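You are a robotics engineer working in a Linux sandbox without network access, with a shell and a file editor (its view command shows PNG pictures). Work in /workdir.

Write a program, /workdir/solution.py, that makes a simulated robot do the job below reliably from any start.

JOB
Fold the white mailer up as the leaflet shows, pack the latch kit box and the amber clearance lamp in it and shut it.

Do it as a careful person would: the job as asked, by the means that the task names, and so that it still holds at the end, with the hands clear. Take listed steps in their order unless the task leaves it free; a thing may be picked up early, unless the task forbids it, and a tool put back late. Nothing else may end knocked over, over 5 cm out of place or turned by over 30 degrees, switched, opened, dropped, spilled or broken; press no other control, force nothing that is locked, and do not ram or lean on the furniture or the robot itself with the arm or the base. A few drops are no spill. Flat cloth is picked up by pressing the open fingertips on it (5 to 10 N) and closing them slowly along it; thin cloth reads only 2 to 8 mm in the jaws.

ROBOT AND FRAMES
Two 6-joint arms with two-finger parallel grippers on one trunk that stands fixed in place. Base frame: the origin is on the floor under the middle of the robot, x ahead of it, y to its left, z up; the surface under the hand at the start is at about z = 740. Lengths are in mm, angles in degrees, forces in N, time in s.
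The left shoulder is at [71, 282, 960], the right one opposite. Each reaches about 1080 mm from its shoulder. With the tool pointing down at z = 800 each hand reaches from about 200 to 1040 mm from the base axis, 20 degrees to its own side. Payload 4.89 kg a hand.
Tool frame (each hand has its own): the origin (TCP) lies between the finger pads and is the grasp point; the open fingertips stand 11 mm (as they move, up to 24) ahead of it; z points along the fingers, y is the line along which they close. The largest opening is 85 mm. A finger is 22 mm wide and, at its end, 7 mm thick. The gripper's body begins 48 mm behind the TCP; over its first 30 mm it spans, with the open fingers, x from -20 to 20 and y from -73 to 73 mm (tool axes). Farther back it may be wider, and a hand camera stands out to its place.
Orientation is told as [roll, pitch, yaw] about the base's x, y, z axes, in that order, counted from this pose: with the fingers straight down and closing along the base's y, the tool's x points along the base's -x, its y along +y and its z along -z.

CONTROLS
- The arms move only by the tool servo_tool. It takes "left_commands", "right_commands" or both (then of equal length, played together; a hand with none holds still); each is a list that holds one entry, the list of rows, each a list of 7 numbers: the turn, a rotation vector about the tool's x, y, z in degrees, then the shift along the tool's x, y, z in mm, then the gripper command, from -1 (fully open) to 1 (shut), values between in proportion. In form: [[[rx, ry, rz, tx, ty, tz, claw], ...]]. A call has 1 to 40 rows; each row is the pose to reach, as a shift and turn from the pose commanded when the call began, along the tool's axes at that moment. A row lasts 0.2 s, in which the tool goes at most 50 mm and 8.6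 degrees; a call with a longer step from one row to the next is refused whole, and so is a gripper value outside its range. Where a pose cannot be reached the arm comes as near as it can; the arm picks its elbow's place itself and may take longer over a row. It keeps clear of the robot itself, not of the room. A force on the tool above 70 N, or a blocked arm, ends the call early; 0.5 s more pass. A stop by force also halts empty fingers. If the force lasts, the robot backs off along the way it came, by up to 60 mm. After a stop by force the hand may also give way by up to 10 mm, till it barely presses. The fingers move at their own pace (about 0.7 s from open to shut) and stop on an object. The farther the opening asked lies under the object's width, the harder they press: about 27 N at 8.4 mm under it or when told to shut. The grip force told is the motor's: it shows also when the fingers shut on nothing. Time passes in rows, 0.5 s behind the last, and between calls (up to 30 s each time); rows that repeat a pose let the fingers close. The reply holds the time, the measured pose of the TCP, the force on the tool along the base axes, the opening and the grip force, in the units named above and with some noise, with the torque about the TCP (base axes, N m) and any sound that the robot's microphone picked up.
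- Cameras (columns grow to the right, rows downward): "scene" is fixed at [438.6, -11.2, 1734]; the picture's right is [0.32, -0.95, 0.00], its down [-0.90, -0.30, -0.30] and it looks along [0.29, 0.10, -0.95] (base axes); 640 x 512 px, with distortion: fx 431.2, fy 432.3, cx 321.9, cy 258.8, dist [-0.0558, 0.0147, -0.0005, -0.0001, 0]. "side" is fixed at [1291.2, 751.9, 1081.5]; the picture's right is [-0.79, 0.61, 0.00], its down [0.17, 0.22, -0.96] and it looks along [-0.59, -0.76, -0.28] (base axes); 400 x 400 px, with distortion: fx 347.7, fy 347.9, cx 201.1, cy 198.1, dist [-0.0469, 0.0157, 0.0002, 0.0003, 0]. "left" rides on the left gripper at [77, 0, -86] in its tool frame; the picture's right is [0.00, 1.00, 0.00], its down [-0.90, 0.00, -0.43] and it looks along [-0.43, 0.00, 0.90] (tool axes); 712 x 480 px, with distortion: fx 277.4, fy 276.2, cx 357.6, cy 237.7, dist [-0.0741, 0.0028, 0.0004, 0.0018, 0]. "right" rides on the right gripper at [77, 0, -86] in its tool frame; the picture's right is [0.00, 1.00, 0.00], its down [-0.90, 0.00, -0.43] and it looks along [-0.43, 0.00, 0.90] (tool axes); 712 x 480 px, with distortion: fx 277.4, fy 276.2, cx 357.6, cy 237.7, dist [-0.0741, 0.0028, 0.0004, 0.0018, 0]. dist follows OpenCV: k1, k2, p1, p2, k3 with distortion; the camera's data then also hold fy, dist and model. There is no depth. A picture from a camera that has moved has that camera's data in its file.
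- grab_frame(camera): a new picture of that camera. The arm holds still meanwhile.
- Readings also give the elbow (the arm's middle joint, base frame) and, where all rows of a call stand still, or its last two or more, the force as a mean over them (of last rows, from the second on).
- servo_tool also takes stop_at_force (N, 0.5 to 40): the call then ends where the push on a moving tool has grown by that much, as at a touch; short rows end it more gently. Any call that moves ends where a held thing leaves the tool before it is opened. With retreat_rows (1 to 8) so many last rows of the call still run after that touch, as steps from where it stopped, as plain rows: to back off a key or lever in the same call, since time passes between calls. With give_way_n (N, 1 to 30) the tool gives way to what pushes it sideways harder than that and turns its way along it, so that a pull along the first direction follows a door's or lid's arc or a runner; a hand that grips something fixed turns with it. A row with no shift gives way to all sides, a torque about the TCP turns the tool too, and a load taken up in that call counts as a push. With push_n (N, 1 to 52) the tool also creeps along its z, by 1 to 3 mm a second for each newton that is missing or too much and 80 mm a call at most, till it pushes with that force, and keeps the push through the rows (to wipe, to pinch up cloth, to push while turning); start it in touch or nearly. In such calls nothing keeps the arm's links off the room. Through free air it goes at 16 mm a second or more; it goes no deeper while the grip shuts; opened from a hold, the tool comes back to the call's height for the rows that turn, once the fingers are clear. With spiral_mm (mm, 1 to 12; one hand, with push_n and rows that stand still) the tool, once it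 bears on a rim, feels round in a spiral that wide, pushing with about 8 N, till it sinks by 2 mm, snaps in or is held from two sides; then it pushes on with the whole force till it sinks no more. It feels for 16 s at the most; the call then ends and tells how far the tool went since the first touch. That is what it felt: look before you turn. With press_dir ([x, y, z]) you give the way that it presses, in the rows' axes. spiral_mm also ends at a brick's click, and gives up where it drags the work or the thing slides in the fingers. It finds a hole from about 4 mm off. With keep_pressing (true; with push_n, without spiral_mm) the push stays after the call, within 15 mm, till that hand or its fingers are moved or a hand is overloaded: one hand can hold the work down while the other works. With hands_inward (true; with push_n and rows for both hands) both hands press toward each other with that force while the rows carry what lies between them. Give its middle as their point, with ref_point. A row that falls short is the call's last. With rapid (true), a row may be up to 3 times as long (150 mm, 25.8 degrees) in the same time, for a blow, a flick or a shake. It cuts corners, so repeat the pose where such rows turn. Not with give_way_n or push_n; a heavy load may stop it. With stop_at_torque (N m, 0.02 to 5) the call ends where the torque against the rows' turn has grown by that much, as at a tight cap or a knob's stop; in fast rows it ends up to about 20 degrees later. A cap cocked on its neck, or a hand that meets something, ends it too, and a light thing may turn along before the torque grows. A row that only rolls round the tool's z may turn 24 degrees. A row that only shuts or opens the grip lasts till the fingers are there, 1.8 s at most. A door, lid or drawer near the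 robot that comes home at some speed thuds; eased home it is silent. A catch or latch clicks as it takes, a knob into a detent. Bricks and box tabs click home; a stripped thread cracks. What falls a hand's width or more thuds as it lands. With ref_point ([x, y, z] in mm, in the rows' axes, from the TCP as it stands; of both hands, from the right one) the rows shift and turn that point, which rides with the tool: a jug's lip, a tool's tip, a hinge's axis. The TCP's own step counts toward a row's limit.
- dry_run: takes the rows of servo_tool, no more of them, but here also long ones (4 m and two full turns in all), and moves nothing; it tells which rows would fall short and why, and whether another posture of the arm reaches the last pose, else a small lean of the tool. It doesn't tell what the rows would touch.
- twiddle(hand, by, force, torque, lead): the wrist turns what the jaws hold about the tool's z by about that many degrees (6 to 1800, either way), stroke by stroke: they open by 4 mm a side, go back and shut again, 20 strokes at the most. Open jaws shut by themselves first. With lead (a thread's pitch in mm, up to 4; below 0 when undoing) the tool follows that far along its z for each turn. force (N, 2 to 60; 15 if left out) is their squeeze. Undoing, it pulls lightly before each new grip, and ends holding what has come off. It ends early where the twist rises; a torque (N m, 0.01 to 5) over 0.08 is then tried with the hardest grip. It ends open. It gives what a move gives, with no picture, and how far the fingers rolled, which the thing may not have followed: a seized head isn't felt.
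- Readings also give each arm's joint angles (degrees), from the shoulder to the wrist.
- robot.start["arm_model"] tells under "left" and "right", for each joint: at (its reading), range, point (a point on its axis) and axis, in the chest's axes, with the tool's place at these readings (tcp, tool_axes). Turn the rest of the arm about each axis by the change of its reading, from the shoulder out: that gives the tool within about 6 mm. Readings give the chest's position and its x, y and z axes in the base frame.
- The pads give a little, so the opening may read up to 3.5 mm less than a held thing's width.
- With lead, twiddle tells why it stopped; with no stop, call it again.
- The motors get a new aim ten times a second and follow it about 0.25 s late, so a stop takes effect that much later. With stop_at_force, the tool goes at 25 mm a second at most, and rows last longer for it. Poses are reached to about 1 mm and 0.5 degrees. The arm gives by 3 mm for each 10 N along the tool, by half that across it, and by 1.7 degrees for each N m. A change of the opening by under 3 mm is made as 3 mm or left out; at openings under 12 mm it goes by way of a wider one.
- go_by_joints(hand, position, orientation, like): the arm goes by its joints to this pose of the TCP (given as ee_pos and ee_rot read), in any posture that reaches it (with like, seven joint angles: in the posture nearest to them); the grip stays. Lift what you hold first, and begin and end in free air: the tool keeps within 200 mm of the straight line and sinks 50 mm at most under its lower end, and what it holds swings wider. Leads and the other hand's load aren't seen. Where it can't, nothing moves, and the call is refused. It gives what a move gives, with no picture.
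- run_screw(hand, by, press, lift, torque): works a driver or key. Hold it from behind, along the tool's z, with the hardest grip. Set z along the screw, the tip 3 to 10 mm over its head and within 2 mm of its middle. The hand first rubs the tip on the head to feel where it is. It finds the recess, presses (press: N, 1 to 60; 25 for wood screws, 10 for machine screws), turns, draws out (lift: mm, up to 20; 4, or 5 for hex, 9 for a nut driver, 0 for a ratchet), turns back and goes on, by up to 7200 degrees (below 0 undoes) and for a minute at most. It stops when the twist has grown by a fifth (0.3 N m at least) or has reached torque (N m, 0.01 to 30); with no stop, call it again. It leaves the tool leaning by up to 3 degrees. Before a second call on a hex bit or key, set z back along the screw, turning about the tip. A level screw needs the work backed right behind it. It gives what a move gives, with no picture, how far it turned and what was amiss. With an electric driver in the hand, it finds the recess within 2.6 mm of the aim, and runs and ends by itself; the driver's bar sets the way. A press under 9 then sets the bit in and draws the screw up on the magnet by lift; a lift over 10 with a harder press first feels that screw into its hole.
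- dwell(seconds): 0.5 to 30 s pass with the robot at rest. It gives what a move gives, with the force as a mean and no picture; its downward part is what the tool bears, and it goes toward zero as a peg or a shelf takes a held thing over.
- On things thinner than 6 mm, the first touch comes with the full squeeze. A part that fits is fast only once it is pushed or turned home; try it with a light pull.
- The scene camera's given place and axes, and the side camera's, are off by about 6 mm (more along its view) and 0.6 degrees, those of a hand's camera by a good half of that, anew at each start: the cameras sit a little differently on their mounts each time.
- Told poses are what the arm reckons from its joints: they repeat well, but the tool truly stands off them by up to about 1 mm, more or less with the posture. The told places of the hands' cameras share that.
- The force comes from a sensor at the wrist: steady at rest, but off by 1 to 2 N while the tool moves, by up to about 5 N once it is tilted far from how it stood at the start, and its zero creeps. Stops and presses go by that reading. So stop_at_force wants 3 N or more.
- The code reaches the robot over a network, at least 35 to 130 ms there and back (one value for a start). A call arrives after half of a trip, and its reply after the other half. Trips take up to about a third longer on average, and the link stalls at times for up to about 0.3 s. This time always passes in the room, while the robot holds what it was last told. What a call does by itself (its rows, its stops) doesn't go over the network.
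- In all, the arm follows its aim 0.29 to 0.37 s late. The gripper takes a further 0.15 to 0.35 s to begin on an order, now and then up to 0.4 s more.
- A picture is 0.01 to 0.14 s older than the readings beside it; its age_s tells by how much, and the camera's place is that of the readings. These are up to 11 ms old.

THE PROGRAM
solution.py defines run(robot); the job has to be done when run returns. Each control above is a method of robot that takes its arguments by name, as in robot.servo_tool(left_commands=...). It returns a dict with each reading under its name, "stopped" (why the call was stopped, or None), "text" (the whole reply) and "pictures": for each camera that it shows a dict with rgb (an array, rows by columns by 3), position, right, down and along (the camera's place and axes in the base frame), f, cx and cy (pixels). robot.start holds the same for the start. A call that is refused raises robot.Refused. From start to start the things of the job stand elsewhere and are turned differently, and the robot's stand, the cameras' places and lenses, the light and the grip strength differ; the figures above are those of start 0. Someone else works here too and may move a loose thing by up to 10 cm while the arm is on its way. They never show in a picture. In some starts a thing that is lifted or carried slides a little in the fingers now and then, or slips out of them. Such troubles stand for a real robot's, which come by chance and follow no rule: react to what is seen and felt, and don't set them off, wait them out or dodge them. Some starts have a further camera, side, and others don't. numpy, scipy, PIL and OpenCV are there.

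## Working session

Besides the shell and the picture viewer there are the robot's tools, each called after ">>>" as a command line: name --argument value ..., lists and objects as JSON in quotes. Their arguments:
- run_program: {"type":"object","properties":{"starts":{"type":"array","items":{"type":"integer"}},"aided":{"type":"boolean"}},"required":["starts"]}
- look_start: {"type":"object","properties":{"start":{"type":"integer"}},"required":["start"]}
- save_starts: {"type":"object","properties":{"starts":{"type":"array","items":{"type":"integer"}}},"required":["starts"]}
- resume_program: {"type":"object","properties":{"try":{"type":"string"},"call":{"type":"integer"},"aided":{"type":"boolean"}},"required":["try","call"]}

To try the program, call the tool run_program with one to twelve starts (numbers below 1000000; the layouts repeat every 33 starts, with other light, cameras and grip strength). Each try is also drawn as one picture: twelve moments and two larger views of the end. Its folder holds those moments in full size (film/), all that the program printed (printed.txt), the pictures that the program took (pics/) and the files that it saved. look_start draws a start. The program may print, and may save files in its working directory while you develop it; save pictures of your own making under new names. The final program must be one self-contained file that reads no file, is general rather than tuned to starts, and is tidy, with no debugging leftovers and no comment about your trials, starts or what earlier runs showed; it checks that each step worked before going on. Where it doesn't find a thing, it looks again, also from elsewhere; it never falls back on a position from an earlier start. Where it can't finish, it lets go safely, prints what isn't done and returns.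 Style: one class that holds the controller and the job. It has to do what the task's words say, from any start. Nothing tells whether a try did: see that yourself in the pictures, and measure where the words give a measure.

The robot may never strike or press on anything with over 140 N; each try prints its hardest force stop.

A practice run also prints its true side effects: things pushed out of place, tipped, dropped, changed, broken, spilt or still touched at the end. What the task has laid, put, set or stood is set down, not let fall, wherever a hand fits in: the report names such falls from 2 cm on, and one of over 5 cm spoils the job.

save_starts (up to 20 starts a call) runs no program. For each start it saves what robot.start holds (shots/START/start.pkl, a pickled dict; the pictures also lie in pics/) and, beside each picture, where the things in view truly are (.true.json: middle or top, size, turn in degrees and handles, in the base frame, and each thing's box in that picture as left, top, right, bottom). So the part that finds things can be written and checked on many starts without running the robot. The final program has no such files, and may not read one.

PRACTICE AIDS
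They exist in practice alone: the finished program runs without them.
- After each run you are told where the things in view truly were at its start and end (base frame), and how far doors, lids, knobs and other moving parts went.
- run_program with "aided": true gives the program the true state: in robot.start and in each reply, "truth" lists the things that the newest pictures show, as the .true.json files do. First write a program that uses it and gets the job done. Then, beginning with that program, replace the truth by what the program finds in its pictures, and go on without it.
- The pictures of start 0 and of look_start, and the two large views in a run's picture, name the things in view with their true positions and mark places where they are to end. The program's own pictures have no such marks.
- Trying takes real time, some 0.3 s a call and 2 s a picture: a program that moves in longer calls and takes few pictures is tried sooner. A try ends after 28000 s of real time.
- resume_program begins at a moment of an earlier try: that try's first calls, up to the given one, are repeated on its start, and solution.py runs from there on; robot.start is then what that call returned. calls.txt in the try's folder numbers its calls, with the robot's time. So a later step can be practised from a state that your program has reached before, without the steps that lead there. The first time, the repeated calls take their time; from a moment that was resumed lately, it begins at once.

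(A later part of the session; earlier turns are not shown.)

```bash
cd /workdir; wc -l main.py; sed -n 1,400p main.py
```

```text
1061 main.py
"""Folds the white mailer up, packs the latch kit box and the amber clearance lamp in it and shuts it.

Places are given in the mailer's frame: the origin is on the bench under the middle of its floor, x runs to its right,
y towards its lid, z up. A pose is (middle of the fingertips, tool axes, opening). Poses are written for the right
hand (side 1) and mirrored for the left (side -1). Folded card springs back, so every crease is overbent and held.
"""
import re

import cv2
import numpy as np
from scipy.spatial.transform import Rotation

X, Y, Z = np.eye(3)
HAND = {-1: 'left', 1: 'right'}
END = {-1: 'front', 1: 'back'}
HALF_CARD = 1.4
PAD = np.array([(x, y, z) for x in (-11, 11) for y, z in ((-6.5, 0), (6.5, 0), (-12.5, -6.5), (12.5, -6.5))])

# Each thing: the side that takes it, its width, the size and the heights of its coloured part, its x in the mailer.
KIT, LAMP = 'latch kit box', 'amber clearance lamp'
THINGS = {KIT: dict(side=-1, width=48, size=(85, 48), heights=(0, 18), slot=-18, gate=(-225, -20), aside=(-290, 130)),
          LAMP: dict(side=1, width=36, size=(82, 29), heights=(8, 17), slot=24, gate=(130, -150), aside=(170, -205))}


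def vec(*parts):
    return np.array(parts, float)


def unit(v):
    return v / np.linalg.norm(v, axis=-1, keepdims=True)


def sin(degrees):
    return np.sin(np.radians(degrees))


def cos(degrees):
    return np.cos(np.radians(degrees))


def rot(axis, degrees):
    return Rotation.from_rotvec(axis * degrees, degrees=True).as_matrix()


def span(first, last, step):
    return np.linspace(first, last, int(np.ceil(abs(last - first) / step)) + 1)


def lean(tilt, heading=0.):
    """The direction `tilt` off upright, towards `heading` (0 right, 90 back)."""
    return vec(sin(tilt) * cos(heading), sin(tilt) * sin(heading), cos(tilt))


def aim(wrist, camera):
    """Tool axes with the wrist lying towards `wrist` and the hand's camera towards `camera`."""
    z = -unit(wrist)
    x = unit(camera - z * (camera @ z))
    return np.column_stack([x, np.cross(z, x), z])


def mirror(side, tip=None, axes=None, gap=None):
    """A pose of the right hand, carried over to the given side; what is left out stays as it is."""
    flip = np.diag([side, 1., 1.])
    return None if tip is None else flip @ tip, None if axes is None else flip @ axes @ np.diag([1., side, 1.]), gap


def ahead(gap):
    """How far the fingertips stand ahead of the TCP at this opening."""
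    return np.sqrt(57.5 ** 2 - (gap / 2 - 5.5) ** 2) - 33.2


def sag(axes, gap=0.):
    """How far the lowest corner of the pads lies under the middle of the fingertips."""
    return -np.min((PAD + np.sign(PAD) * (0, gap / 2, 0)) @ axes[2])


def hinged(pivot, out, angle, radius):
    """The point at `radius` on a panel that lay flat towards `out` and is raised by `angle`, and its outer normal."""
    return pivot + radius * (cos(angle) * out + sin(angle) * Z), sin(angle) * out - cos(angle) * Z


def against(point, normal, axes):
    """The pose in which the shut fingers touch the face of a panel whose middle plane holds `point`."""
    return point + normal * (HALF_CARD + np.max(-PAD @ axes.T @ normal)), axes


def draw_panels():
    """The blank's panels, parents first: parent, a point of the crease, the crease's axis, outline."""
    def whole(half):
        return half + [(-x, y) for x, y in half[::-1]]

    def tall(half):
        return half + [(x, -y) for x, y in half[::-1]]

    panels = {
        'floor': (None, 0 * X, X, whole([(93.4, -54), (93.4, 54)])),
        'front wall': ('floor', -54 * Y, -X, whole([(4, -107.8), (8, -110.7), (10.5, -117.5), (90, -117.5), (90, -54)])),
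        'back wall': ('floor', 54 * Y, X, whole([(90, 54), (90, 117)])),
        'lid': ('back wall', 117 * Y, X, whole([(82, 117), (82, 221.5)])),
        'tuck flap': ('lid', 221.5 * Y, X, whole([(78, 221.5), (78, 258), (75, 269), (67, 277), (56, 280)]))}
    ear = [(90, 58), (140.5, 58), (140.7, 100), (116.5, 113.5), (90, 115.6)]
    for side, hand in HAND.items():
        for name, parent, outline in (
                ('front ear', 'front wall', [(x, -y) for x, y in ear]),
                ('back ear', 'back wall', ear),
                ('outer wall', 'floor', tall([(93.4, 56), (156.3, 56)])),
                ('wall top', f'{hand} outer wall', tall([(156.3, 52), (163.2, 52)])),
                ('inner wall', f'{hand} wall top',
                 tall([(163.2, 52), (225, 48.5), (225, 39), (227.9, 39), (227.9, 18), (225, 18)])),
                ('wing', 'lid', [(82, 119.5), (100, 124.5), (117.3, 138), (137, 164.3), (137, 197), (82, 216.5)])):
            panels[f'{hand} {name}'] = parent, side * outline[0][0] * X, -side * Y, [(side * x, y) for x, y in outline]
    return panels


PANELS = draw_panels()
NAMES = list(PANELS)
LOCKED = {'outer wall': 89.6, 'wall top': 92.7, 'inner wall': 86.7, 'front ear': 89.5, 'back ear': 89.5}
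READY = vec(190, -60, 150), aim(lean(15), -Y), 0.
PEEK = vec(190, 0, 180), aim(lean(45), Z), 0.
UPRIGHT = rot(X, 5) @ aim(Z, -Y)
PACKING = aim(lean(20, -90), -Y)

# Ways to keep the mailer still: the spot that is pressed, tool axes, opening, force, and the way in to the spot.
HOLDS = {'back wall': (vec(40, 88, 2.8), aim(lean(35), Z), 0, 25, vec(0, 0, 60)),
         'floor': (vec(45, -16, 2.8), aim(lean(45), Z), 0, 35, vec(0, -30, 45)),
         'side flap': (vec(185, 0, 2.8), aim(lean(28), Z), 66, 30, vec(0, -25, 45)),
         'astride': (vec(90, -18, 2.8), UPRIGHT, 70, 30, vec(0, 0, 90)),
         'ridge': (vec(97, -14, 61), aim(lean(25), X), 50, 25, vec(30, -10, 35))}


class MailerJob:
    def __init__(self, robot):
        self.robot, self.last = robot, robot.start
        self.origin, self.yaw = vec(700, 0, 740), -90.
        self.wanted = {side: self.measured(side) for side in HAND}
        self.sent = dict(self.wanted)
        self.gap = {side: min(85., self.opening(side)) for side in HAND}
        self.folds = dict.fromkeys(PANELS, 0.)
        self.locked = set()
        self.mounts = {camera: np.zeros(6) for camera in ('left', 'right', 'scene')}
        self.holding = self.carrying = self.goal = None
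        self.clicks = 0
        self.chart_blank()

    # ---------------------------------------------------------------- moving and feeling

    @property
    def axes(self):
        return rot(Z, self.yaw)

    def local(self, point):
        return (point - self.origin) @ self.axes

    def measured(self, side):
        """The TCP and the tool axes in the base frame."""
        turn = Rotation.from_euler('xyz', self.last[HAND[side] + '_ee_rot'], degrees=True).as_matrix()
        return vec(*self.last[HAND[side] + '_ee_pos']), turn @ np.diag([-1., 1., -1.])

    def opening(self, side):
        return self.last[HAND[side] + '_finger_gap']

    def force(self, side):
        return vec(*self.last[HAND[side] + '_force']) @ self.axes

    def pose(self, side, measured=False):
        tcp, axes = self.measured(side) if measured else self.wanted[side]
        return self.local(tcp + axes[:, 2] * ahead(self.gap[side])), self.axes.T @ axes, self.gap[side]

    def to_base(self, tip, axes, gap):
        axes = self.axes @ axes
        return self.origin + self.axes @ tip - axes[:, 2] * ahead(gap), axes, gap

    def row(self, side, tcp, axes, gap):
        start, start_axes = self.sent[side]
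        turn = Rotation.from_matrix(start_axes.T @ axes).as_rotvec(degrees=True)
        return [*turn.tolist(), *((tcp - start) @ start_axes).tolist(), float(np.clip(1 - gap / 42.5, -1, 1))]

    def divide(self, paths, step):
        """Cuts equally long lists of poses, one for each side, into rows that the arms can follow."""
        now = {side: self.pose(side) for side in paths}
        rows = []
        for targets in zip(*paths.values()):
            legs, count = {}, 1
            for side, target in zip(paths, targets):
                old = now[side]
                new = now[side] = [a if b is None else b for a, b in zip(old, (*target, None, None))]
                swing = Rotation.from_matrix(old[1].T @ new[1]).as_rotvec(degrees=True)
                way, angle = np.linalg.norm(new[0] - old[0]), np.linalg.norm(swing)
                count = max(count, way / step, (way + angle / 2) / 42, angle / 7)
                legs[side] = old, new[0] - old[0], swing, new[2] - old[2]
            count = int(np.ceil(count - 1e-6))
            rows += [{side: self.to_base(tip + k * shift, axes @ rot(swing, k), gap + k * change)
                      for side, ((tip, axes, gap), shift, swing, change) in legs.items()}
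                     for k in np.arange(1, count + 1) / count]
        return rows

    def play(self, paths, step=40., hold=0, **options):
        """Runs the hands through their poses. A stop takes the push off an idle hand, which is then put on again."""
        rows = self.divide(paths, step)
        rows += rows[-1:] * hold
        while rows:
            idle = {side: (*self.wanted[side], self.gap[side]) for side in HAND
                    if self.wanted[side] is not self.sent[side]}
            part = [{**idle, **row} for row in rows[:40]]
            self.last = self.robot.servo_tool(**options, **{
                HAND[side] + '_commands': [[self.row(side, *row[side]) for row in part]] for side in part[0]})
            self.clicks += len(re.findall('click', ' '.join(re.findall('heard:.*', self.last['text']))))
            stop = self.last['stopped']
            self._reply()
            if not stop:
                for side, (tcp, axes, self.gap[side]) in part[-1].items():
                    self.wanted[side] = self.sent[side] = tcp, axes
                if 'reach' in self.last['text']:
                    raise RuntimeError('a pose is out of reach')
                rows = rows[40:]
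                continue
            self.sent = {side: self.measured(side) for side in HAND}
            number = re.search(r'row (\d+)', stop)
            part = part[:int(number[1])] if number else part
            for side in paths:
                self.wanted[side], self.gap[side] = self.sent[side], part[-1][side][2]
            if 'as was asked' in stop:
                return
            if self.carrying or 'left the tool' not in stop:
                raise RuntimeError(stop)
            off = [sum(np.linalg.norm(row[side][0] - self.sent[side][0])
                       + 200 * np.linalg.norm(row[side][1] - self.sent[side][1]) for side in paths) for row in part]
            nearest = len(off) - 1 - int(np.argmin(off[::-1]))
            rows = rows[nearest:nearest + 1] * 3 + rows[nearest + 1:]

    def move(self, side, *poses, **options):
        self.play({side: poses}, **options)

    def work(self, side, *poses, **options):
        """Like move, for poses that are written for the right hand."""
        self.move(side, *[mirror(side, *pose) for pose in poses], **options)

    def both(self, *poses, **options):
        self.play({side: [mirror(side, *pose) for pose in poses] for side in HAND}, **options)

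    def shift(self, side, by, **options):
        self.move(side, (self.pose(side)[0] + by,), **options)

    def grip(self, side, gap):
        self.move(side, (None, None, gap), hold=4)

    def feel_to(self, side, tip, newtons=8., slack=4.):
        """Goes slowly to `tip` and stops at a touch, which may come at most `slack` early."""
        self.move(side, (tip,), step=5, stop_at_force=newtons)
        if np.linalg.norm(self.pose(side)[0] - tip) > slack:
            raise RuntimeError(f'something is in the way of the {HAND[side]} hand')

    def press(self, side, newtons, way=-Z, first=3., feel=2., limit=18.):
        """Leans on what lies just ahead with about this force, and tells whether the force was reached."""
        self.shift(side, 0 * way, hold=2)
        zero, push, depth, gone = self.force(side), 0., first, 0.
        while push < 0.85 * newtons and gone < limit:
            self.shift(side, way * depth, step=1.5, hold=2)
            push, gone = (zero - self.force(side)) @ way, gone + depth
            depth = feel if push < 3 else np.clip((newtons - push) / 4.5, 0.7, 5.)
        return push > 0.7 * newtons

    def reaches(self, side, *poses):
        reply = self.robot.dry_run(**{HAND[side] + '_commands': [[self.row(side, *self.to_base(*p)) for p in poses]]})
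        return 'fall short' not in reply['text']

    def withdraw(self, side, *way):
        """Takes a hand along `way` and back to its waiting pose, from where its camera sees the mailer."""
        self.work(side, *way, READY[:1], READY, hold=2)
        self.wanted[side] = self.sent[side] = self.measured(side)

    def stand_clear(self):
        """Takes both hands out of the scene camera's view of the bench."""
        spots = {-1: vec(450, 480, 1000), 1: vec(400, -380, 1000)}
        self.play({side: [(self.local(spot), aim(Z, -X @ self.axes), 0)] for side, spot in spots.items()}, hold=2)

    def hold(self, side, how):
        """Has one hand keep the mailer still and the other wait, and finds the mailer again."""
        if self.holding == (side, how):
            return
        self.release()
        spot, axes, gap, newtons, way_in = HOLDS[how]
        tip = spot + Z * sag(axes, gap)
        self.work(side, (None, axes, gap), (tip + way_in,), hold=2)
        self.locate()
        self.work(side, (tip + way_in,), (tip + Z * min(way_in[2], 30),))
        self.holding = side, how
        self.work(side, (tip + Z,), step=8)
        if not self.press(side, newtons):
            raise RuntimeError(f'the {HAND[side]} hand finds nothing to hold down')
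        self._log('held')
        self.locate()

    def release(self):
        if self.holding:
            (side, _), self.holding = self.holding, None
            x, y, z = self.pose(side)[0]
            self.withdraw(side, (vec(x * side, y, max(z + 30, 95)),))

    def recover(self):
        """Sets down what is carried, draws both hands back, finds the mailer anew and puts it back in its place."""
        if self.carrying:
            side, self.carrying = THINGS[self.carrying]['side'], None
            if self.opening(side) > self.gap[side] + 3:
                self.move(side, (self.pose(side)[0] * (1, 1, 0) + 3 * Z,), step=5, stop_at_force=5)
        busy = [side for side in HAND if not self.holding or side != self.holding[0]]
        for side in busy:
            self.grip(side, min(85, self.opening(side) + 12))
            tip, axes, _ = self.pose(side)
            tip = tip - 40 * axes[:, 2]
            self.withdraw(side, (tip * (side, 1, 1),), (vec(tip[0] * side, tip[1], max(tip[2], 120)),))
        self.release()
        if any(mount.any() for mount in self.mounts.values()):
            self.survey()
            way, turn = self.displacement()
            if np.linalg.norm(way) > 30 or abs(turn) > 8:
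                self.slide()
            self.both(READY)

    # ---------------------------------------------------------------- seeing

    def chart_blank(self):
        """Draws the flat blank's map of panel numbers, and sets points along the outlines of the panels."""
        self.chart = np.full((1000, 1000), -1., 'f4')
        marks = []
        for number, (*_, outline) in enumerate(PANELS.values()):
            corners = vec(*outline)
            cv2.fillPoly(self.chart, [np.int32(corners * 2 + (500, 300))], number)
            sense = np.sign(cv2.contourArea(corners.astype('f4'), True))
            for a, b in zip(corners, np.roll(corners, -1, 0)):
                length, (dx, dy) = np.linalg.norm(b - a), unit(b - a) * sense
                for k in span(0, 1, 4 / length)[1:-1]:
                    marks.append((number, *(a + k * (b - a)), 0, dy, -dx, 0))
        marks = vec(*marks)
        self.mark_panel, self.mark_at, self.mark_out = marks[:, 0].astype(int), marks[:, 1:4], marks[:, 4:]
        self.mark_cut = self.panel_at(self.mark_at + 1.2 * self.mark_out) < 0
        self.swings = np.eye(len(PANELS), dtype=bool)
        for number, (parent, *_) in enumerate(PANELS.values()):
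            if parent:
                self.swings[number] |= self.swings[NAMES.index(parent)]

    def panel_at(self, flat):
        column, row = np.clip(flat[:, :2] * 2 + (500, 300), 0, 999).astype(int).T
        return self.chart[row, column]

    @staticmethod
    def fold_up(folds):
        """Each panel's turn and shift, from the flat blank to the mailer with these crease angles."""
        placed = {None: (np.eye(3), HALF_CARD * Z)}
        for name, (parent, pivot, axis, _) in PANELS.items():
            (turn, shift), own = placed[parent], rot(axis, folds[name])
            placed[name] = turn @ own, shift + turn @ (pivot - own @ pivot)
        return [np.array(part) for part in zip(*[placed[name] for name in PANELS])]

    def look(self, camera):
        """A new picture with its maps: how white each pixel is against the brown bench, how bright, how like a thing."""
        view = dict(self.robot.grab_frame(camera=camera)['pictures'][camera], camera=camera)
        red, _, blue = cv2.split(cv2.GaussianBlur(view['rgb'].astype('f4'), (0, 0), 0.7) + 1)
        tint, lit = blue / red, red > 0.5 * np.percentile(red, 80)
        neutral = np.percentile(tint[lit], 92)
        bench = lit & (tint < 0.8 * neutral) & (tint > 0.45 * neutral)
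        brown, level = (np.median(part[bench]) if bench.any() else 1. for part in (tint, red))
        view.update({'white': (blue - brown * red) / level, 'bright': red / level, 'tint': tint / brown,
                     KIT: np.float32((tint > 2.4 * brown) & (blue > 0.25 * level)),
                     LAMP: np.float32((tint < 0.55 * brown) & (red > 0.5 * level))})
        return view

    def eye(self, view):
        """The camera's place and its axes (as rows) in the mailer's frame, with its mount's error taken out."""
        mount = self.mounts[view['camera']]
        axes = vec(view['right'], view['down'], view['along'])
        return self.local(view['position'] + mount[:3] @ axes), rot(mount[3:], -1) @ axes @ self.axes

    def read(self, view, points, *maps):
        """The maps' values where these points show; not a number outside the picture."""
        eye, axes = self.eye(view)
        x, y, depth = np.moveaxis((points - eye) @ axes.T, -1, 0)
        depth = np.maximum(depth, 1.)
        x, y = x / depth, y / depth
        (k1, k2, p1, p2, k3), r2 = view.get('dist', [0] * 5), x * x + y * y
        radial = 1 + r2 * (k1 + r2 * (k2 + r2 * k3))
        u = view['cx'] + view['f'] * (x * radial + 2 * p1 * x * y + p2 * (r2 + 2 * x * x))
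        v = view['cy'] + view.get('fy', view['f']) * (y * radial + 2 * p2 * x * y + p1 * (r2 + 2 * y * y))
        u, v = (np.where(r2 < 3, part, -9).astype('f4') for part in (u, v))
        return [cv2.remap(view[name], u, v, cv2.INTER_LINEAR, borderValue=np.nan) for name in maps]

    def first_hit(self, eye, points, turns, shifts):
        """The panel that the ray from the eye through each point meets first, or -1."""
        nearest, which = np.full(len(points), np.inf), np.full(len(points), -1)
        for number, (turn, shift) in enumerate(zip(turns, shifts)):
            start, rays = (eye - shift) @ turn, (points - eye) @ turn
            reach = (np.sign(start[2]) * HALF_CARD - start[2]) / (rays[:, 2] + 1e-9)
            hit = (self.panel_at(start + reach[:, None] * rays) == number) & (reach > 0) & (reach < nearest)
            nearest[hit], which[hit] = reach[hit], number
        return which

    def match(self, view, folds, reach, chosen=slice(None)):
        """Seeks the white faces' rims where they should show: against the bench, or along a cut edge of the card.

        Gives for each point with a rim within `reach`: its panel, place, direction across the rim, millimetres per
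```

```bash
cd /workdir; sed -n 400,900p main.py
```

```text
        Gives for each point with a rim within `reach`: its panel, place, direction across the rim, millimetres per
        pixel and the rim's offset. Then, at how many points bench shows instead of card, and card instead of bench.
        """
        eye, axes = self.eye(view)
        turns, shifts = self.fold_up(folds)
        panel, cut = self.mark_panel[chosen], self.mark_cut[chosen]
        points = np.einsum('nij,nj->ni', turns[panel], self.mark_at[chosen]) + shifts[panel]
        out = np.einsum('nij,nj->ni', turns[panel], self.mark_out[chosen])
        face = turns[panel][:, :, 2]
        face = face * np.sign(np.sum(face * (eye - points), 1))[:, None]
        points = points + HALF_CARD * face
        across = unit(np.cross(points - eye, np.cross(face, out)) + 1e-9)
        across *= np.sign(np.sum(across * out, 1))[:, None]
        depth = np.maximum((points - eye) @ axes[2], 1.)
        pixel = depth ** 1.5 / np.linalg.norm(points - eye, axis=1) ** 0.5 / view['f']
        inner, outer, beyond = (self.first_hit(eye, points + across * way[:, None], turns, shifts)
                                for way in (-2.5 * pixel, 2.5 * pixel, 2.5 * pixel + 2.5))
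        cut_shows = cut & (-2 * HALF_CARD * np.sum(face * across, 1) > 2 * pixel)
        free = (outer < 0) & (beyond < 0)
        shows = (inner == panel) & (depth > 40) & (free | cut_shows)
        panel, points, across, pixel, free = (part[shows] for part in (panel, points, across, pixel, free))
        if not len(panel):
            return (panel, points, across, pixel, pixel), 0, 0
        ways = pixel[:, None] * np.arange(-25, 26)
        white, bright = self.read(view, points[:, None] + across[:, None] * ways[..., None], 'white', 'bright')
        inside, outside = (white[:, :-4] + white[:, 1:-3]) / 2, (white[:, 3:-1] + white[:, 4:]) / 2
        before, drop, after = ((inside - outside)[:, k:k + 45] for k in range(3))
        rim = (drop >= before) & (drop > after) & (inside[:, 1:-1] > 0.1) & (bright[:, 5:-1] > 0.3)
        rim &= drop > np.where(free, 0.4, 0.2)[:, None] * inside[:, 1:-1]
        ways = ways[:, 3:-3] + pixel[:, None] * (after - before) / np.maximum(4 * drop - 2 * (before + after), 1e-6)
        ways = np.where(rim & (np.abs(ways) < np.maximum(reach, 1.2 * pixel)[:, None]), ways, np.inf)
        offset = ways[np.arange(len(ways)), np.abs(ways).argmin(1)]
        bare = (np.abs(white[:, 19:23]) < 0.05).all(1) & (bright[:, 21] > 0.5)
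        covered = free & (white[:, 23:31] > 0.15).all(1)
        found = np.isfinite(offset)
        return [part[found] for part in (panel, points, across, pixel, offset)], (bare & ~found).sum(), covered.sum()

    def fit(self, views, reaches=(10, 6, 3, 2, 2), without=None, calibrate=False):
        """Fits the mailer's place and loose creases, and on request the cameras' mounts, to the pictures.

        What swings with the crease `without` is left out. If the mailer does not sit well, nothing is changed.
        """
        before = self.origin, self.yaw, self.folds
        loose = self.swings @ [angle != 0 for angle in self.folds.values()] & [name not in self.locked for name in NAMES]
        chosen = ~self.swings[self.mark_panel, NAMES.index(without)] if without else slice(None)
        mounts = np.repeat((3.5, 0.4, 3.5, 0.4, 8, 0.7), 3) * (1 if calibrate else 1e-4)
        spread = np.r_[30, 30, 10, np.where(loose, 3., 0.3)[1:], mounts]
        total = np.zeros(len(spread))
        for reach in reaches:
            normal, pull, hits, misses = np.diag(spread ** -2), -total / spread ** 2, 0, 0
            for view in views:
                (panel, points, across, pixel, offset), bare, _ = self.match(view, self.folds, reach, chosen)
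                hits, misses = hits + len(panel), misses + bare
                slopes = self.slopes(view, panel, points, across)
                weight = 0.3 / (0.5 + (0.5 * pixel) ** 2) / (1 + (offset / np.maximum(reach / 3, pixel / 2)) ** 2)
                normal += slopes.T @ (slopes * weight[:, None])
                pull += slopes.T @ (offset * weight)
            change = np.linalg.solve(normal, pull)
            total += change
            self.origin, self.yaw = self.origin + self.axes[:, :2] @ change[:2], self.yaw + change[2]
            self.folds = {name: self.folds[name] + more for name, more in zip(NAMES, np.r_[0, change[3:]])}
            for mount, more in zip(self.mounts.values(), change[-18:].reshape(3, 6) * calibrate):
                mount += more
        doubt = np.sqrt(np.diag(np.linalg.inv(normal))[:3])
        self.folds = {name: (self.folds if free else before[2])[name] for name, free in zip(NAMES, loose)}
        self._fitted(self.folds, hits, misses, doubt, total)
        if hits > 40 and misses < 0.25 * hits and (doubt < (1, 1, 0.6)).all():
            return True
        self.origin, self.yaw, self.folds = before
        return False

    def slopes(self, view, panel, points, across):
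        """How far rim points move across their rim with the mailer's place, each crease and each camera's mount."""
        (eye, axes), (turns, shifts) = self.eye(view), self.fold_up(self.folds)
        columns = [across[:, :2], np.radians(np.cross(points, across)[:, 2])]
        for number, (_, pivot, axis, _) in list(enumerate(PANELS.values()))[1:]:
            moment = np.cross(points - turns[number] @ pivot - shifts[number], across) @ turns[number] @ axis
            columns.append(np.radians(moment) * self.swings[panel, number])
        mount = -np.c_[across @ axes.T, np.radians(np.cross(points - eye, across) @ axes.T)]
        return np.column_stack(columns + [mount * (camera == view['camera']) for camera in self.mounts])

    def bench_plane(self, centre, half, cell, height=0.):
        """A square of points at one height, as rows along y and columns along x."""
        x, y = np.meshgrid(*[np.arange(-half, half + 1, cell) + middle for middle in centre[:2]])
        return np.dstack([x, y, np.full_like(x, height)])

    def search(self, view, cell=4.):
        """Looks for the mailer's outline all over the bench in front of the robot."""
        plane = self.bench_plane(self.local(vec(750, 100, 0)), 600, cell)
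        white, bright = self.read(view, plane, 'white', 'bright')
        signs = np.float32(white > 0.12) - np.float32((np.abs(white) < 0.06) & (bright > 0.4))
        eye, (turns, shifts) = self.eye(view)[0], self.fold_up(self.folds)
        corners = [np.c_[outline, np.zeros(len(outline))] @ turn.T + shift
                   for (*_, outline), turn, shift in zip(PANELS.values(), turns, shifts)]
        best = -np.inf,
        for yaw in np.arange(-180, 180, 3.):
            shadow = np.zeros((161, 161), 'f4')
            for points in corners:
                points = eye + (points @ rot(Z, yaw).T - eye) * eye[2] / (eye[2] - points[:, 2:])
                cv2.fillPoly(shadow, [np.int32(np.round(points[:, :2] / cell + 80))], 1)
            ring = cv2.dilate(shadow, np.ones((9, 9))) - shadow
            scores = cv2.matchTemplate(signs, shadow / shadow.sum() - ring / ring.sum(), cv2.TM_CCORR)
            _, score, _, (column, row) = cv2.minMaxLoc(scores)
            if score > best[0]:
                best = score, yaw, plane[row + 80, column + 80]
        self._note('search', best)
        if best[0] > 1:
            self.origin, self.yaw = self.origin + self.axes @ best[2], self.yaw + best[1]
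        return best[0] > 1

    def survey(self):
        """Finds the mailer anew, wherever it is, from above with the arms out of the way."""
        self.stand_clear()
        for _ in range(3):
            view = self.look('scene')
            if self.search(view):
                self.fit([view])
                return view
        raise RuntimeError('the mailer is not to be seen')

    def locate(self, without=None):
        """Brings the mailer's place up to date, and gives the pictures that were used."""
        views = [self.look(camera) for camera in self.mounts]
        if self.fit(views, without=without) or self.fit(views, (20, 14, 10, 6, 3, 2), without):
            return views
        raise RuntimeError('the mailer is not where it was')

    def check(self, name, expected, least, most):
        """Tells whether the pictures show a crease at rest between these angles; in doubt it looks from elsewhere."""
        self.folds[name] = expected
        views, angles = self.locate(name), span(0, most, 2.5)
        for side in (*[side for side in HAND if not self.holding or side != self.holding[0]], None):
            scores = [sum(len(rims[0]) - (bare + covered) / 2
                          for rims, bare, covered in (self.match(view, {**self.folds, name: angle}, 2.) for view in views))
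                      for angle in angles]
            scores = np.convolve(np.pad(scores, 1, 'edge'), (0.25, 0.5, 0.25), 'valid')
            lead = scores[angles >= least].max() - scores[angles < least].max()
            self._scanned(name, angles, scores, lead)
            if lead > 5 or not side:
                break
            self.work(side, PEEK, hold=3)
            views.append(self.look(HAND[side]))
            self.withdraw(side)
        self.folds[name] = angles[scores.argmax()]
        self.fit(views)
        return lead > 0

    def spot(self, view, thing, centre, half, cell, bottom=0.):
        """The middle and the long direction of a thing whose underside is at `bottom`, or None.

        Its coloured part is an upright prism, so its footprint is what shows in colour at both of its heights.
        """
        planes = [self.bench_plane(centre, half, cell, bottom + height) for height in THINGS[thing]['heights']]
        kernel = np.ones((2 * int(3 / cell) + 1,) * 2)
        masks = [np.uint8(self.read(view, plane, thing)[0] > 0.5) for plane in planes]
        mask = np.minimum(*[cv2.morphologyEx(mask, cv2.MORPH_CLOSE, kernel) for mask in masks])
        best = 16, None
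        for contour in cv2.findContours(cv2.morphologyEx(mask, cv2.MORPH_OPEN, kernel),
                                        cv2.RETR_EXTERNAL, cv2.CHAIN_APPROX_SIMPLE)[0]:
            middle, size, angle = cv2.minAreaRect(contour)
            angle += 90 * (size[1] > size[0])
            misfit = np.abs((np.sort(size)[::-1] + 1) * cell - THINGS[thing]['size']).sum()
            self._note('blob', thing, (np.sort(size)[::-1] + 1) * cell) if misfit < 40 else 0
            if misfit < best[0]:
                best = misfit, (vec(*(planes[0][0, 0, :2] + vec(*middle) * cell), 0), vec(cos(angle), sin(angle), 0))
        return best[1]

    def find(self, thing):
        """Looks for a thing on the bench: from above, then with the arms out of the way, then from the hands."""
        for camera in ('scene', 'scene', HAND[THINGS[thing]['side']], HAND[-THINGS[thing]['side']]):
            if camera != 'scene':
                self.both((vec(230, -20, 260), aim(lean(20, 90), -Y), 85), hold=2)
            seen = self.spot(self.look(camera), thing, self.local(vec(780, 100, 0)), 560, 2.)
            if seen:
                return seen
            self.stand_clear()
        raise RuntimeError(f'the {thing} is not to be seen')

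    # ---------------------------------------------------------------- laying the blank ready

    def choose_place(self):
        """Picks a place for the folding: in good reach of both hands, with free bench all round."""
        view, cell, yaw = self.survey(), 4., -105.
        plane = self.bench_plane(self.local(vec(700, 50, 0)), 600, cell)
        tint, bright = self.read(view, plane, 'tint', 'bright')
        free = np.uint8((np.abs(tint - 1) < 0.2) & (bright > 0.4))
        loose = np.uint8(self.panel_at(plane.reshape(-1, 3)).reshape(free.shape) >= 0)
        for thing in THINGS:
            seen = self.spot(view, thing, self.local(vec(780, 100, 0)), 560, 2.)
            loose |= np.linalg.norm(plane - seen[0], axis=2) < 50 if seen else False
        free = cv2.morphologyEx(free | cv2.dilate(loose, np.ones((7, 7))), cv2.MORPH_CLOSE, np.ones((5, 5)))
        room = cv2.distanceTransform(free, cv2.DIST_L2, 5) * cell
        needs = vec((-240, 0, 35), (-228, -50, 15), (-50, -145, 35), (-140, -100, 20), (240, 0, 60), (78, 275, 55),
                    (175, 190, 90), (*THINGS[LAMP]['aside'], 60))
        places = self.bench_plane(vec(640, 20), 80, 5., self.origin[2]).reshape(-1, 3)
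        spots = self.local(places[:, None] + needs * (1, 1, 0) @ rot(Z, yaw).T)
        column, row = np.moveaxis(np.round((spots - plane[0, 0])[..., :2] / cell).astype(int), -1, 0)
        lack = np.maximum(needs[:, 2] - room[row, column], 0)
        cost = (lack ** 2).sum(1) + 0.03 * ((places[:, :2] - (650, 0)) ** 2).sum(1)
        self.goal = places[cost.argmin()], yaw
        self._note('goal', self.goal, lack[cost.argmin()])
        return True

    def clear_lamp(self):
        """Lays the lamp beside the chosen place, unless it lies there already."""
        place, yaw = self.goal
        aside = self.local(place + rot(Z, yaw) @ vec(*THINGS[LAMP]['aside'], 0)) * (1, 1, 0)
        if np.linalg.norm(self.find(LAMP)[0] - aside) > 30:
            self.pick(LAMP, self.find(LAMP))
            self.lay_down(LAMP, aside)
            self.stand_clear()
        return np.linalg.norm(self.find(LAMP)[0] - aside) < 30

    def displacement(self):
        """The shift and the turn that would take the mailer to the chosen place."""
        place, yaw = self.goal
        return self.local(place) * (1, 1, 0), (yaw - self.yaw + 180) % 360 - 180

    def slide(self):
        """Slides the mailer to the chosen place under a fingertip of each hand. On the flat blank they feel its height."""
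        for passes in range(7):
            self.survey()
            way, turn = self.displacement()
            self._note('drag', way, turn)
            if passes and np.linalg.norm(way) < 12 and abs(turn) < 3:
                return True
            turn, near, flat = np.clip(1.15 * turn, -55, 55), -X @ self.axes, not any(self.folds.values())
            right = rot(Z, -turn / 2) @ (-Y @ self.axes)
            axes, tips = {side: aim(Z + 0.2 * side * right + 0.15 * near, near) for side in HAND}, {}
            for side, hand in HAND.items():
                spot = vec(90 * side, -10, 63) if f'{hand} outer wall' in self.locked else vec(180 * side, 0, 0)
                tips[side] = (40 * Y + 130 * side * right if flat else spot) + Z * (HALF_CARD + sag(axes[side]))
            self.play({side: [(tips[side] + 110 * Z, axes[side], 0), (tips[side] + 25 * Z,)] for side in HAND})
            self.play({side: [(tips[side] + 5 * Z,)] for side in HAND}, step=8)
            if not all([self.press(side, 10) for side in HAND]):
                raise RuntimeError('the fingers do not reach the mailer')
            if flat:
                self.origin = self.origin + Z * np.mean([self.pose(side, True)[0][2] - tips[side][2] for side in HAND])
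            self._log('pressed')
            tips = {side: self.pose(side)[0] for side in HAND}
            self.play({side: [(1.1 * way * k + rot(Z, turn * k ** 1.5) @ tips[side],) for k in span(0, 1, 0.04)]
                       for side in HAND}, hold=2)
            self._log('dragged')
            self.play({side: [(self.pose(side)[0] + 100 * Z,)] for side in HAND})
        return False

    def calibrate(self):
        """Finds out how the cameras sit on their mounts, from several views of the flat blank."""
        views = [self.survey()]
        for pose in ((vec(130, 0, 220), aim(lean(25, 60), -Y), 85), (vec(125, 30, 140), aim(lean(8), X), 85), READY):
            self.both(pose, hold=3)
            views += [self.look(hand) for hand in HAND.values()]
        self.mounts = {camera: np.zeros(6) for camera in self.mounts}
        return self.fit(views, (22, 16, 10, 6, 3, 2, 2), calibrate=True)

    # ---------------------------------------------------------------- folding

    def break_crease(self, side, edge, out, radius, camera, angle, newtons):
        """Leans a fingertip on the free edge of a flat panel and takes the edge up with it, round the crease."""
        start = vec(*edge, 0) + out * 12
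        self.move(side, (start + 60 * Z, aim(Z, camera), 0), (start + 25 * Z,))
        self.move(side, (start + 2 * Z,), step=8, hold=2)
        zero = self.force(side)
        self.press(side, 3, first=2.5, feel=1.)
        bench = self.pose(side, True)[0][2]
        self.move(side, (start + Z * (bench - 0.3),))
        if bench > 1.8 or not self.press(side, newtons, -out, first=5., feel=1.5):
            raise RuntimeError('the finger does not find the edge of the card')
        self._note('edge', self.pose(side, True)[0] @ out - 6.5 - vec(*edge, 0) @ out, bench)
        self.shift(side, 1.5 * Z - 0.5 * out, hold=2)
        self._log('edge')
        lack = np.clip(newtons - (self.force(side) - zero) @ out, 0, 6)
        first = self.pose(side)[0] - 1.5 * Z - out * lack / 3
        angles = np.r_[np.degrees(vec(2, 4, 7) / radius), span(np.degrees(11 / radius), angle, 400 / radius)]
        self.move(side, *[(first - out * (radius * (1 - cos(a)) + 0.03 * a) + Z * radius * sin(a),) for a in angles], hold=2)
        self._log('arc')

    def overbend(self, side, path, back):
        """Pushes a panel along `path`, lets the crease set, and follows the panel back over the last `back` poses."""
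        self.work(side, *path, hold=2)
        self._log('over', 1)
        self.last = self.robot.dwell(seconds=8)
        self.work(side, *path[:-back - 1:-1])

    @staticmethod
    def back_wall_pose(angle, inward=0.):
        """Behind the right wing, or `inward` on the way from there to the back wall, which is raised by `angle`."""
        radius = np.interp(inward, (0.4, 1), (np.interp(angle, (50, 110), (128, 108)), 48))
        pivot = vec(np.interp(inward, (0, 0.5), (108, 50)), 54, HALF_CARD)
        return against(*hinged(pivot, Y, angle, radius), aim(lean(np.interp(inward, (0, 0.6), (60, 10))), Z))

    def raise_back_wall(self):
        """Tips the floor up against the held back wall and lays it down again, so a finger fits under the lid."""
        if self.folds['back wall'] < 13:
            self.hold(1, 'back wall')
            self._now('back 1', 'base front back rfe lfe rout lout rtop ltop rin lin')
            self.break_crease(-1, (-35, -117.5), -Y, 171, -X, 56, 10)
            self.shift(-1, 0 * Z, hold=10)
            self.move(-1, (self.pose(-1)[0] + vec(0, -25, -8),), (vec(-35, -105, 100),), (vec(-35, -135, 70),),
                      (vec(0, -130, 130),), (vec(0, -38, 75), aim(lean(48, -90), -X)))
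            self.move(1, (self.pose(1)[0] + 20 * Z,), (vec(100, 88, 68),))
            self.move(-1, *[(vec(0, 57 - 101 * cos(a), 7.7 + 101 * sin(a)),) for a in span(30, 1, 5)])
            self.holding = -1, 'tipped floor'
            self.press(-1, 25)
            self.withdraw(1, (vec(175, 88, 110),))
            if not self.check('back wall', 20, 13, 60):
                return False
        else:
            self.hold(-1, 'floor')
        self._now('back 2', 'back lid rwing lwing rbe lbe flap')
        (x, y, _), axes = self.back_wall_pose(20)
        self.move(1, (vec(175, 100, 100), axes), (vec(175, y, 60),), (vec(175, y, 16),), (vec(x, y, 16),))
        path = [self.back_wall_pose(angle) for angle in span(20, 130, 6)]
        path += [self.back_wall_pose(130 + 8 * k, k) for k in span(0.1, 1, 0.1)]
        path += [self.back_wall_pose(angle, 1) for angle in span(142, 166, 4)]
        self.overbend(1, path, len(path) - 9)
        self.withdraw(1, (self.pose(1)[0] + 70 * X,))
        self.folds.update({'lid': -5, 'left back ear': -23, 'right back ear': -23})
        return self.check('back wall', 88, 75, 100)

    def break_front_wall(self):
        self.hold(-1, 'floor')
        self._now('front 1', 'front')
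        self.move(1, (vec(150, -130, 100), aim(Z, X)))
        self.break_crease(1, (-23, -117.5), -Y, 63, X, 56, 12)
        tip = self.pose(1)[0] - 45 * Y
        self.withdraw(1, (tip,), (vec(100, tip[1], 110),))
        return self.check('front wall', 26, 15, 60)

    @staticmethod
    def front_wall_pose(angle):
        point, normal = hinged(vec(-50, -54, HALF_CARD), -Y, angle, np.interp(angle, (60, 125, 160), (46, 52, 44)))
        tip, axes = against(point, normal, aim(lean(np.interp(angle, (80, 137), (50, 10)), -90), X))
        return vec(*tip[:2], max(tip[2], 7.)), axes

    def raise_front_wall(self):
        self.hold(-1, 'side flap')
        self._now('front 2', 'front lfe rfe')
        path = [self.front_wall_pose(angle) for angle in span(15, 160, 8)]
        self.move(1, (vec(100, -145, 90), path[0][1]), (vec(-50, -145, 30),))
        self.move(1, (vec(-50, -140, 7),), step=10)
        self.overbend(1, path, 13)
        self.withdraw(1, (vec(-50, -110, 100),))
        self.folds.update({'left front ear': -18, 'right front ear': -18})
        return self.check('front wall', 88, 75, 100)

    @staticmethod
    def ear_pose(end, angle):
        """Outside an ear of the upright front (-1) or back (1) wall. It is pushed low down, lest the wall give."""
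        if end > 0:
            forward, outward = np.interp(angle, (20, 45, 110), (-8, 0, 32)), np.interp(angle, (20, 60, 125), (50, 54, 20))
        else:
            forward, outward = np.interp(angle, (40, 90), (15, 7)), 18
        height, radius = np.interp(angle, (45, 90), (13, 26)), np.interp(angle, (45, 90), (41, 36))
        point = vec(90, 54 * end, height) + radius * (cos(angle) * X - sin(angle) * end * Y)
        return against(point, sin(angle) * X + cos(angle) * end * Y, rot(X, forward) @ aim(lean(outward), -Y))

    def fold_ear(self, side, end):
        self.hold(-side, 'side flap' if side > 0 else 'astride')
        self._now('ear', 'lr'[side > 0] + 'fb'[end > 0] + 'e')
        path = [self.ear_pose(end, angle) for angle in span(-30, 155, 10)]
        tip, axes = path[0]
        if end > 0:
            self.work(side, (vec(200, tip[1] + 20, 100), axes), (tip + vec(60, 20, 10),), (tip + 20 * Y,))
        else:
            self.work(side, (tip + vec(0, -20, 80), axes), (tip + vec(0, -20, 20),), (tip - 20 * Y,))
        self.overbend(side, path, 10)
        self.withdraw(side, (path[10][0] + (vec(25, 0, 10) if end > 0 else vec(10, 0, 70)),))
        return self.check(f'{HAND[side]} {END[end]} ear', 87, 72, 100)

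    def square_wall(self, end):
        """Folding the ears leaves a wall leaning out; the left hand stands it up again."""
        self.hold(1, 'astride')
        self._now('nudge', END[end])
        axes = rot(X, -15 * end) @ aim(lean(55 if end > 0 else 18), -Y)
        path = [against(*hinged(vec(68, 54 * end, HALF_CARD), end * Y, angle, 42), axes) for angle in span(62, 96, 8)]
        tip = path[0][0]
        way = [(vec(200, tip[1], 100), axes), (vec(160, tip[1], 50),)] if end > 0 else [(tip + 60 * Z, axes)]
        self.work(-1, *way, *path, hold=3)
        self.withdraw(-1, *path[::-1], *way[::-1])
        return self.check(f'{END[end]} wall', 89, 82, 95)

    def break_side(self, side):
        self.hold(-side, 'astride' if side < 0 else 'ridge')
        self._now('side 1', 'rin lin')
        self.break_crease(side, (225 * side, 0), X * side, 65, -Y, 52, 9)
        self.withdraw(side, (self.pose(side)[0] * (side, 1, 1) + 45 * X,))
        return self.check(f'{HAND[side]} inner wall', 19, 10, 50)

    def raise_side(self, side):
        """Stands the outer wall up from under the bent inner wall, and tips the inner wall over the ears."""
        def tilted(tilt):
            return rot(X, 5) @ aim(lean(tilt), -Y)

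        self._now('side 2', 'rin lin rout lout rtop ltop')
        foot, path = vec(93.4, -20, HALF_CARD), []
        for outer, bend in ((0, 10), (0, 25), (12, 30)):
            tip, axes = against(*hinged(hinged(foot, X, outer, 69.8)[0], X, outer + bend, 40), tilted(50))
            path.append((vec(*tip[:2], max(tip[2], 8.)), axes))
        for angle in span(40, 91, 7):
            path.append(against(*hinged(foot, X, angle, 54), tilted(np.interp(angle, (60, 90), (56, 45)))))
        self.work(side, (vec(250, path[0][0][1], 40), path[0][1]))
        self.work(side, (vec(245, *path[0][0][1:]),), *path, step=12, hold=2)
        self._log('outer', 1)
        path = []
        for angle in span(0, 65, 9):
            root = hinged(foot + 63 * Z, X, 90 + angle, 6.9)[0]
            point, normal = hinged(root, X, 112 + angle, np.interp(angle, (0, 60), (4, 9)))
            path.append(against(point - 2 * normal, normal, tilted(np.interp(angle, (0, 60), (30, 0)))))
        self.work(side, *path, hold=2)
        self._log('top', 1)

    def roll_side(self, side):
        """Rolls a side wall over the ears, pinches it double and presses its two tabs into the floor's slots."""
        def astride(inner, outer, height):
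            return vec((inner + outer) / 2, -20, height), UPRIGHT, outer - inner

        self.hold(-side, 'astride' if side < 0 else 'ridge')
        self.raise_side(side)
        self.clicks = 0
        self.work(side, astride(72, 72, 71), astride(46, 108, 71), hold=3)
        self._log('open', 1)
        self.work(side, *[astride(*way) for way in ((46, 106, 62), (46, 102, 56), (50, 97, 46), (60, 96, 36))], step=5)
        for _ in range(3):
            self.work(side, astride(69, 96, 26), step=5, hold=2)
            self._log('down', 1)
            self.work(side, astride(79, 95.5, 29), astride(90, 90, 32), step=1, hold=4)
            self._log('shut', 1)
            self.work(side, astride(90, 90, 28), astride(78, 102, 28), hold=2)
            self.work(side, astride(78, 102, 80), astride(86, 86, 80), hold=2)
            self.work(side, astride(86, 86, 69))
            self.press(side, 26, first=2.)
            self._log('home', 1)
            self.work(side, astride(86, 86, 80))
            if self.clicks >= 2:
                break
            self.work(side, astride(60, 104, 80), hold=3)
            self.work(side, astride(60, 100, 40), step=5)
        self.withdraw(side, (vec(86, -20, 100),))
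        locked = {f'{HAND[side]} {name}': angle for name, angle in LOCKED.items()}
        self.folds.update(locked)
        if not self.check(f'{HAND[side]} outer wall', 89.6, 80, 92) or self.clicks < 2:
            return False
        self.folds.update(locked)
        self.locked |= set(locked)
        return self.locate()

    # ---------------------------------------------------------------- packing

    def grasp_axes(self, side, centre, along):
        """Tool axes for a grasp across a thing, pitched as for packing if that is in reach, else further."""
        home = unit((self.local(vec(60, -420 * side, 0)) - centre) * (1, 1, 0))
        along = along * np.sign(along @ home)
        aside = np.cross(Z, along) * np.sign(np.cross(Z, along) @ home)
        for pitch, roll in ((20, 0), (32, 0), (45, 0), (30, 10), (45, 12), (55, 20)):
            axes = aim(cos(roll) * (cos(pitch) * Z + sin(pitch) * along) + sin(roll) * aside, along)
            if self.reaches(side, (centre + 80 * Z, axes, 85), (centre + 7 * Z - 12 * home, axes, 70)):
                return axes, (pitch, roll) == (20, 0)
        raise RuntimeError('a thing lies out of reach')

    def pick(self, thing, seen):
        """Takes a thing off the bench and tells whether it is held as packing wants it."""
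        side, width = THINGS[thing]['side'], THINGS[thing]['width']
        for _ in range(4):
            centre = seen[0]
            axes, handy = self.grasp_axes(side, *seen)
            self.move(side, (centre + 80 * Z, axes, 85), hold=2)
            seen = self.spot(self.look(HAND[side]), thing, centre, 170, 1.) or self.find(thing)
            self._seen(thing, seen)
            if np.linalg.norm(seen[0] - centre) < 15 and np.linalg.norm(self.pose(side)[0][:2] - centre[:2]) < 5:
                break
        else:
            raise RuntimeError(f'the {thing} is not seen well enough')
        axes, handy = self.grasp_axes(side, *seen)
        tip = seen[0] + Z * (3 + sag(axes, width))
        self.move(side, (tip + 24 * Z, axes, width + 22))
        self.feel_to(side, tip)
        self.grip(side, width - 12)
        self._log('grip')
        if abs(self.opening(side) - width) > 7:
            raise RuntimeError(f'the {thing} is not between the fingers')
        self.carrying = thing
        self.shift(side, 25 * Z, step=12)
        return handy

    def set_down(self, thing, tip, clearance):
        side = THINGS[thing]['side']
        self.feel_to(side, tip - 5 * Z, 5, slack=20)
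        self._log('down')
        self.carrying = None
        self.grip(side, THINGS[thing]['width'] + clearance)

    def lay_down(self, thing, place):
        """Sets a thing on the bench, pointing at the arm that has it."""
        side = THINGS[thing]['side']
        tip, axes, _ = self.pose(side)
        home = self.local(vec(60, -420 * side, 0)) - place
        level = np.cross(axes[:, 1], Z) * np.sign(np.cross(axes[:, 1], Z) @ axes[:, 0])
        turn = np.degrees(np.arctan2(np.cross(level, home)[2], level @ home))
        self.move(side, (place + tip[2] * Z, rot(Z, turn) @ axes), step=25)
        self.set_down(thing, place + (tip[2] - 25) * Z, 22)
```

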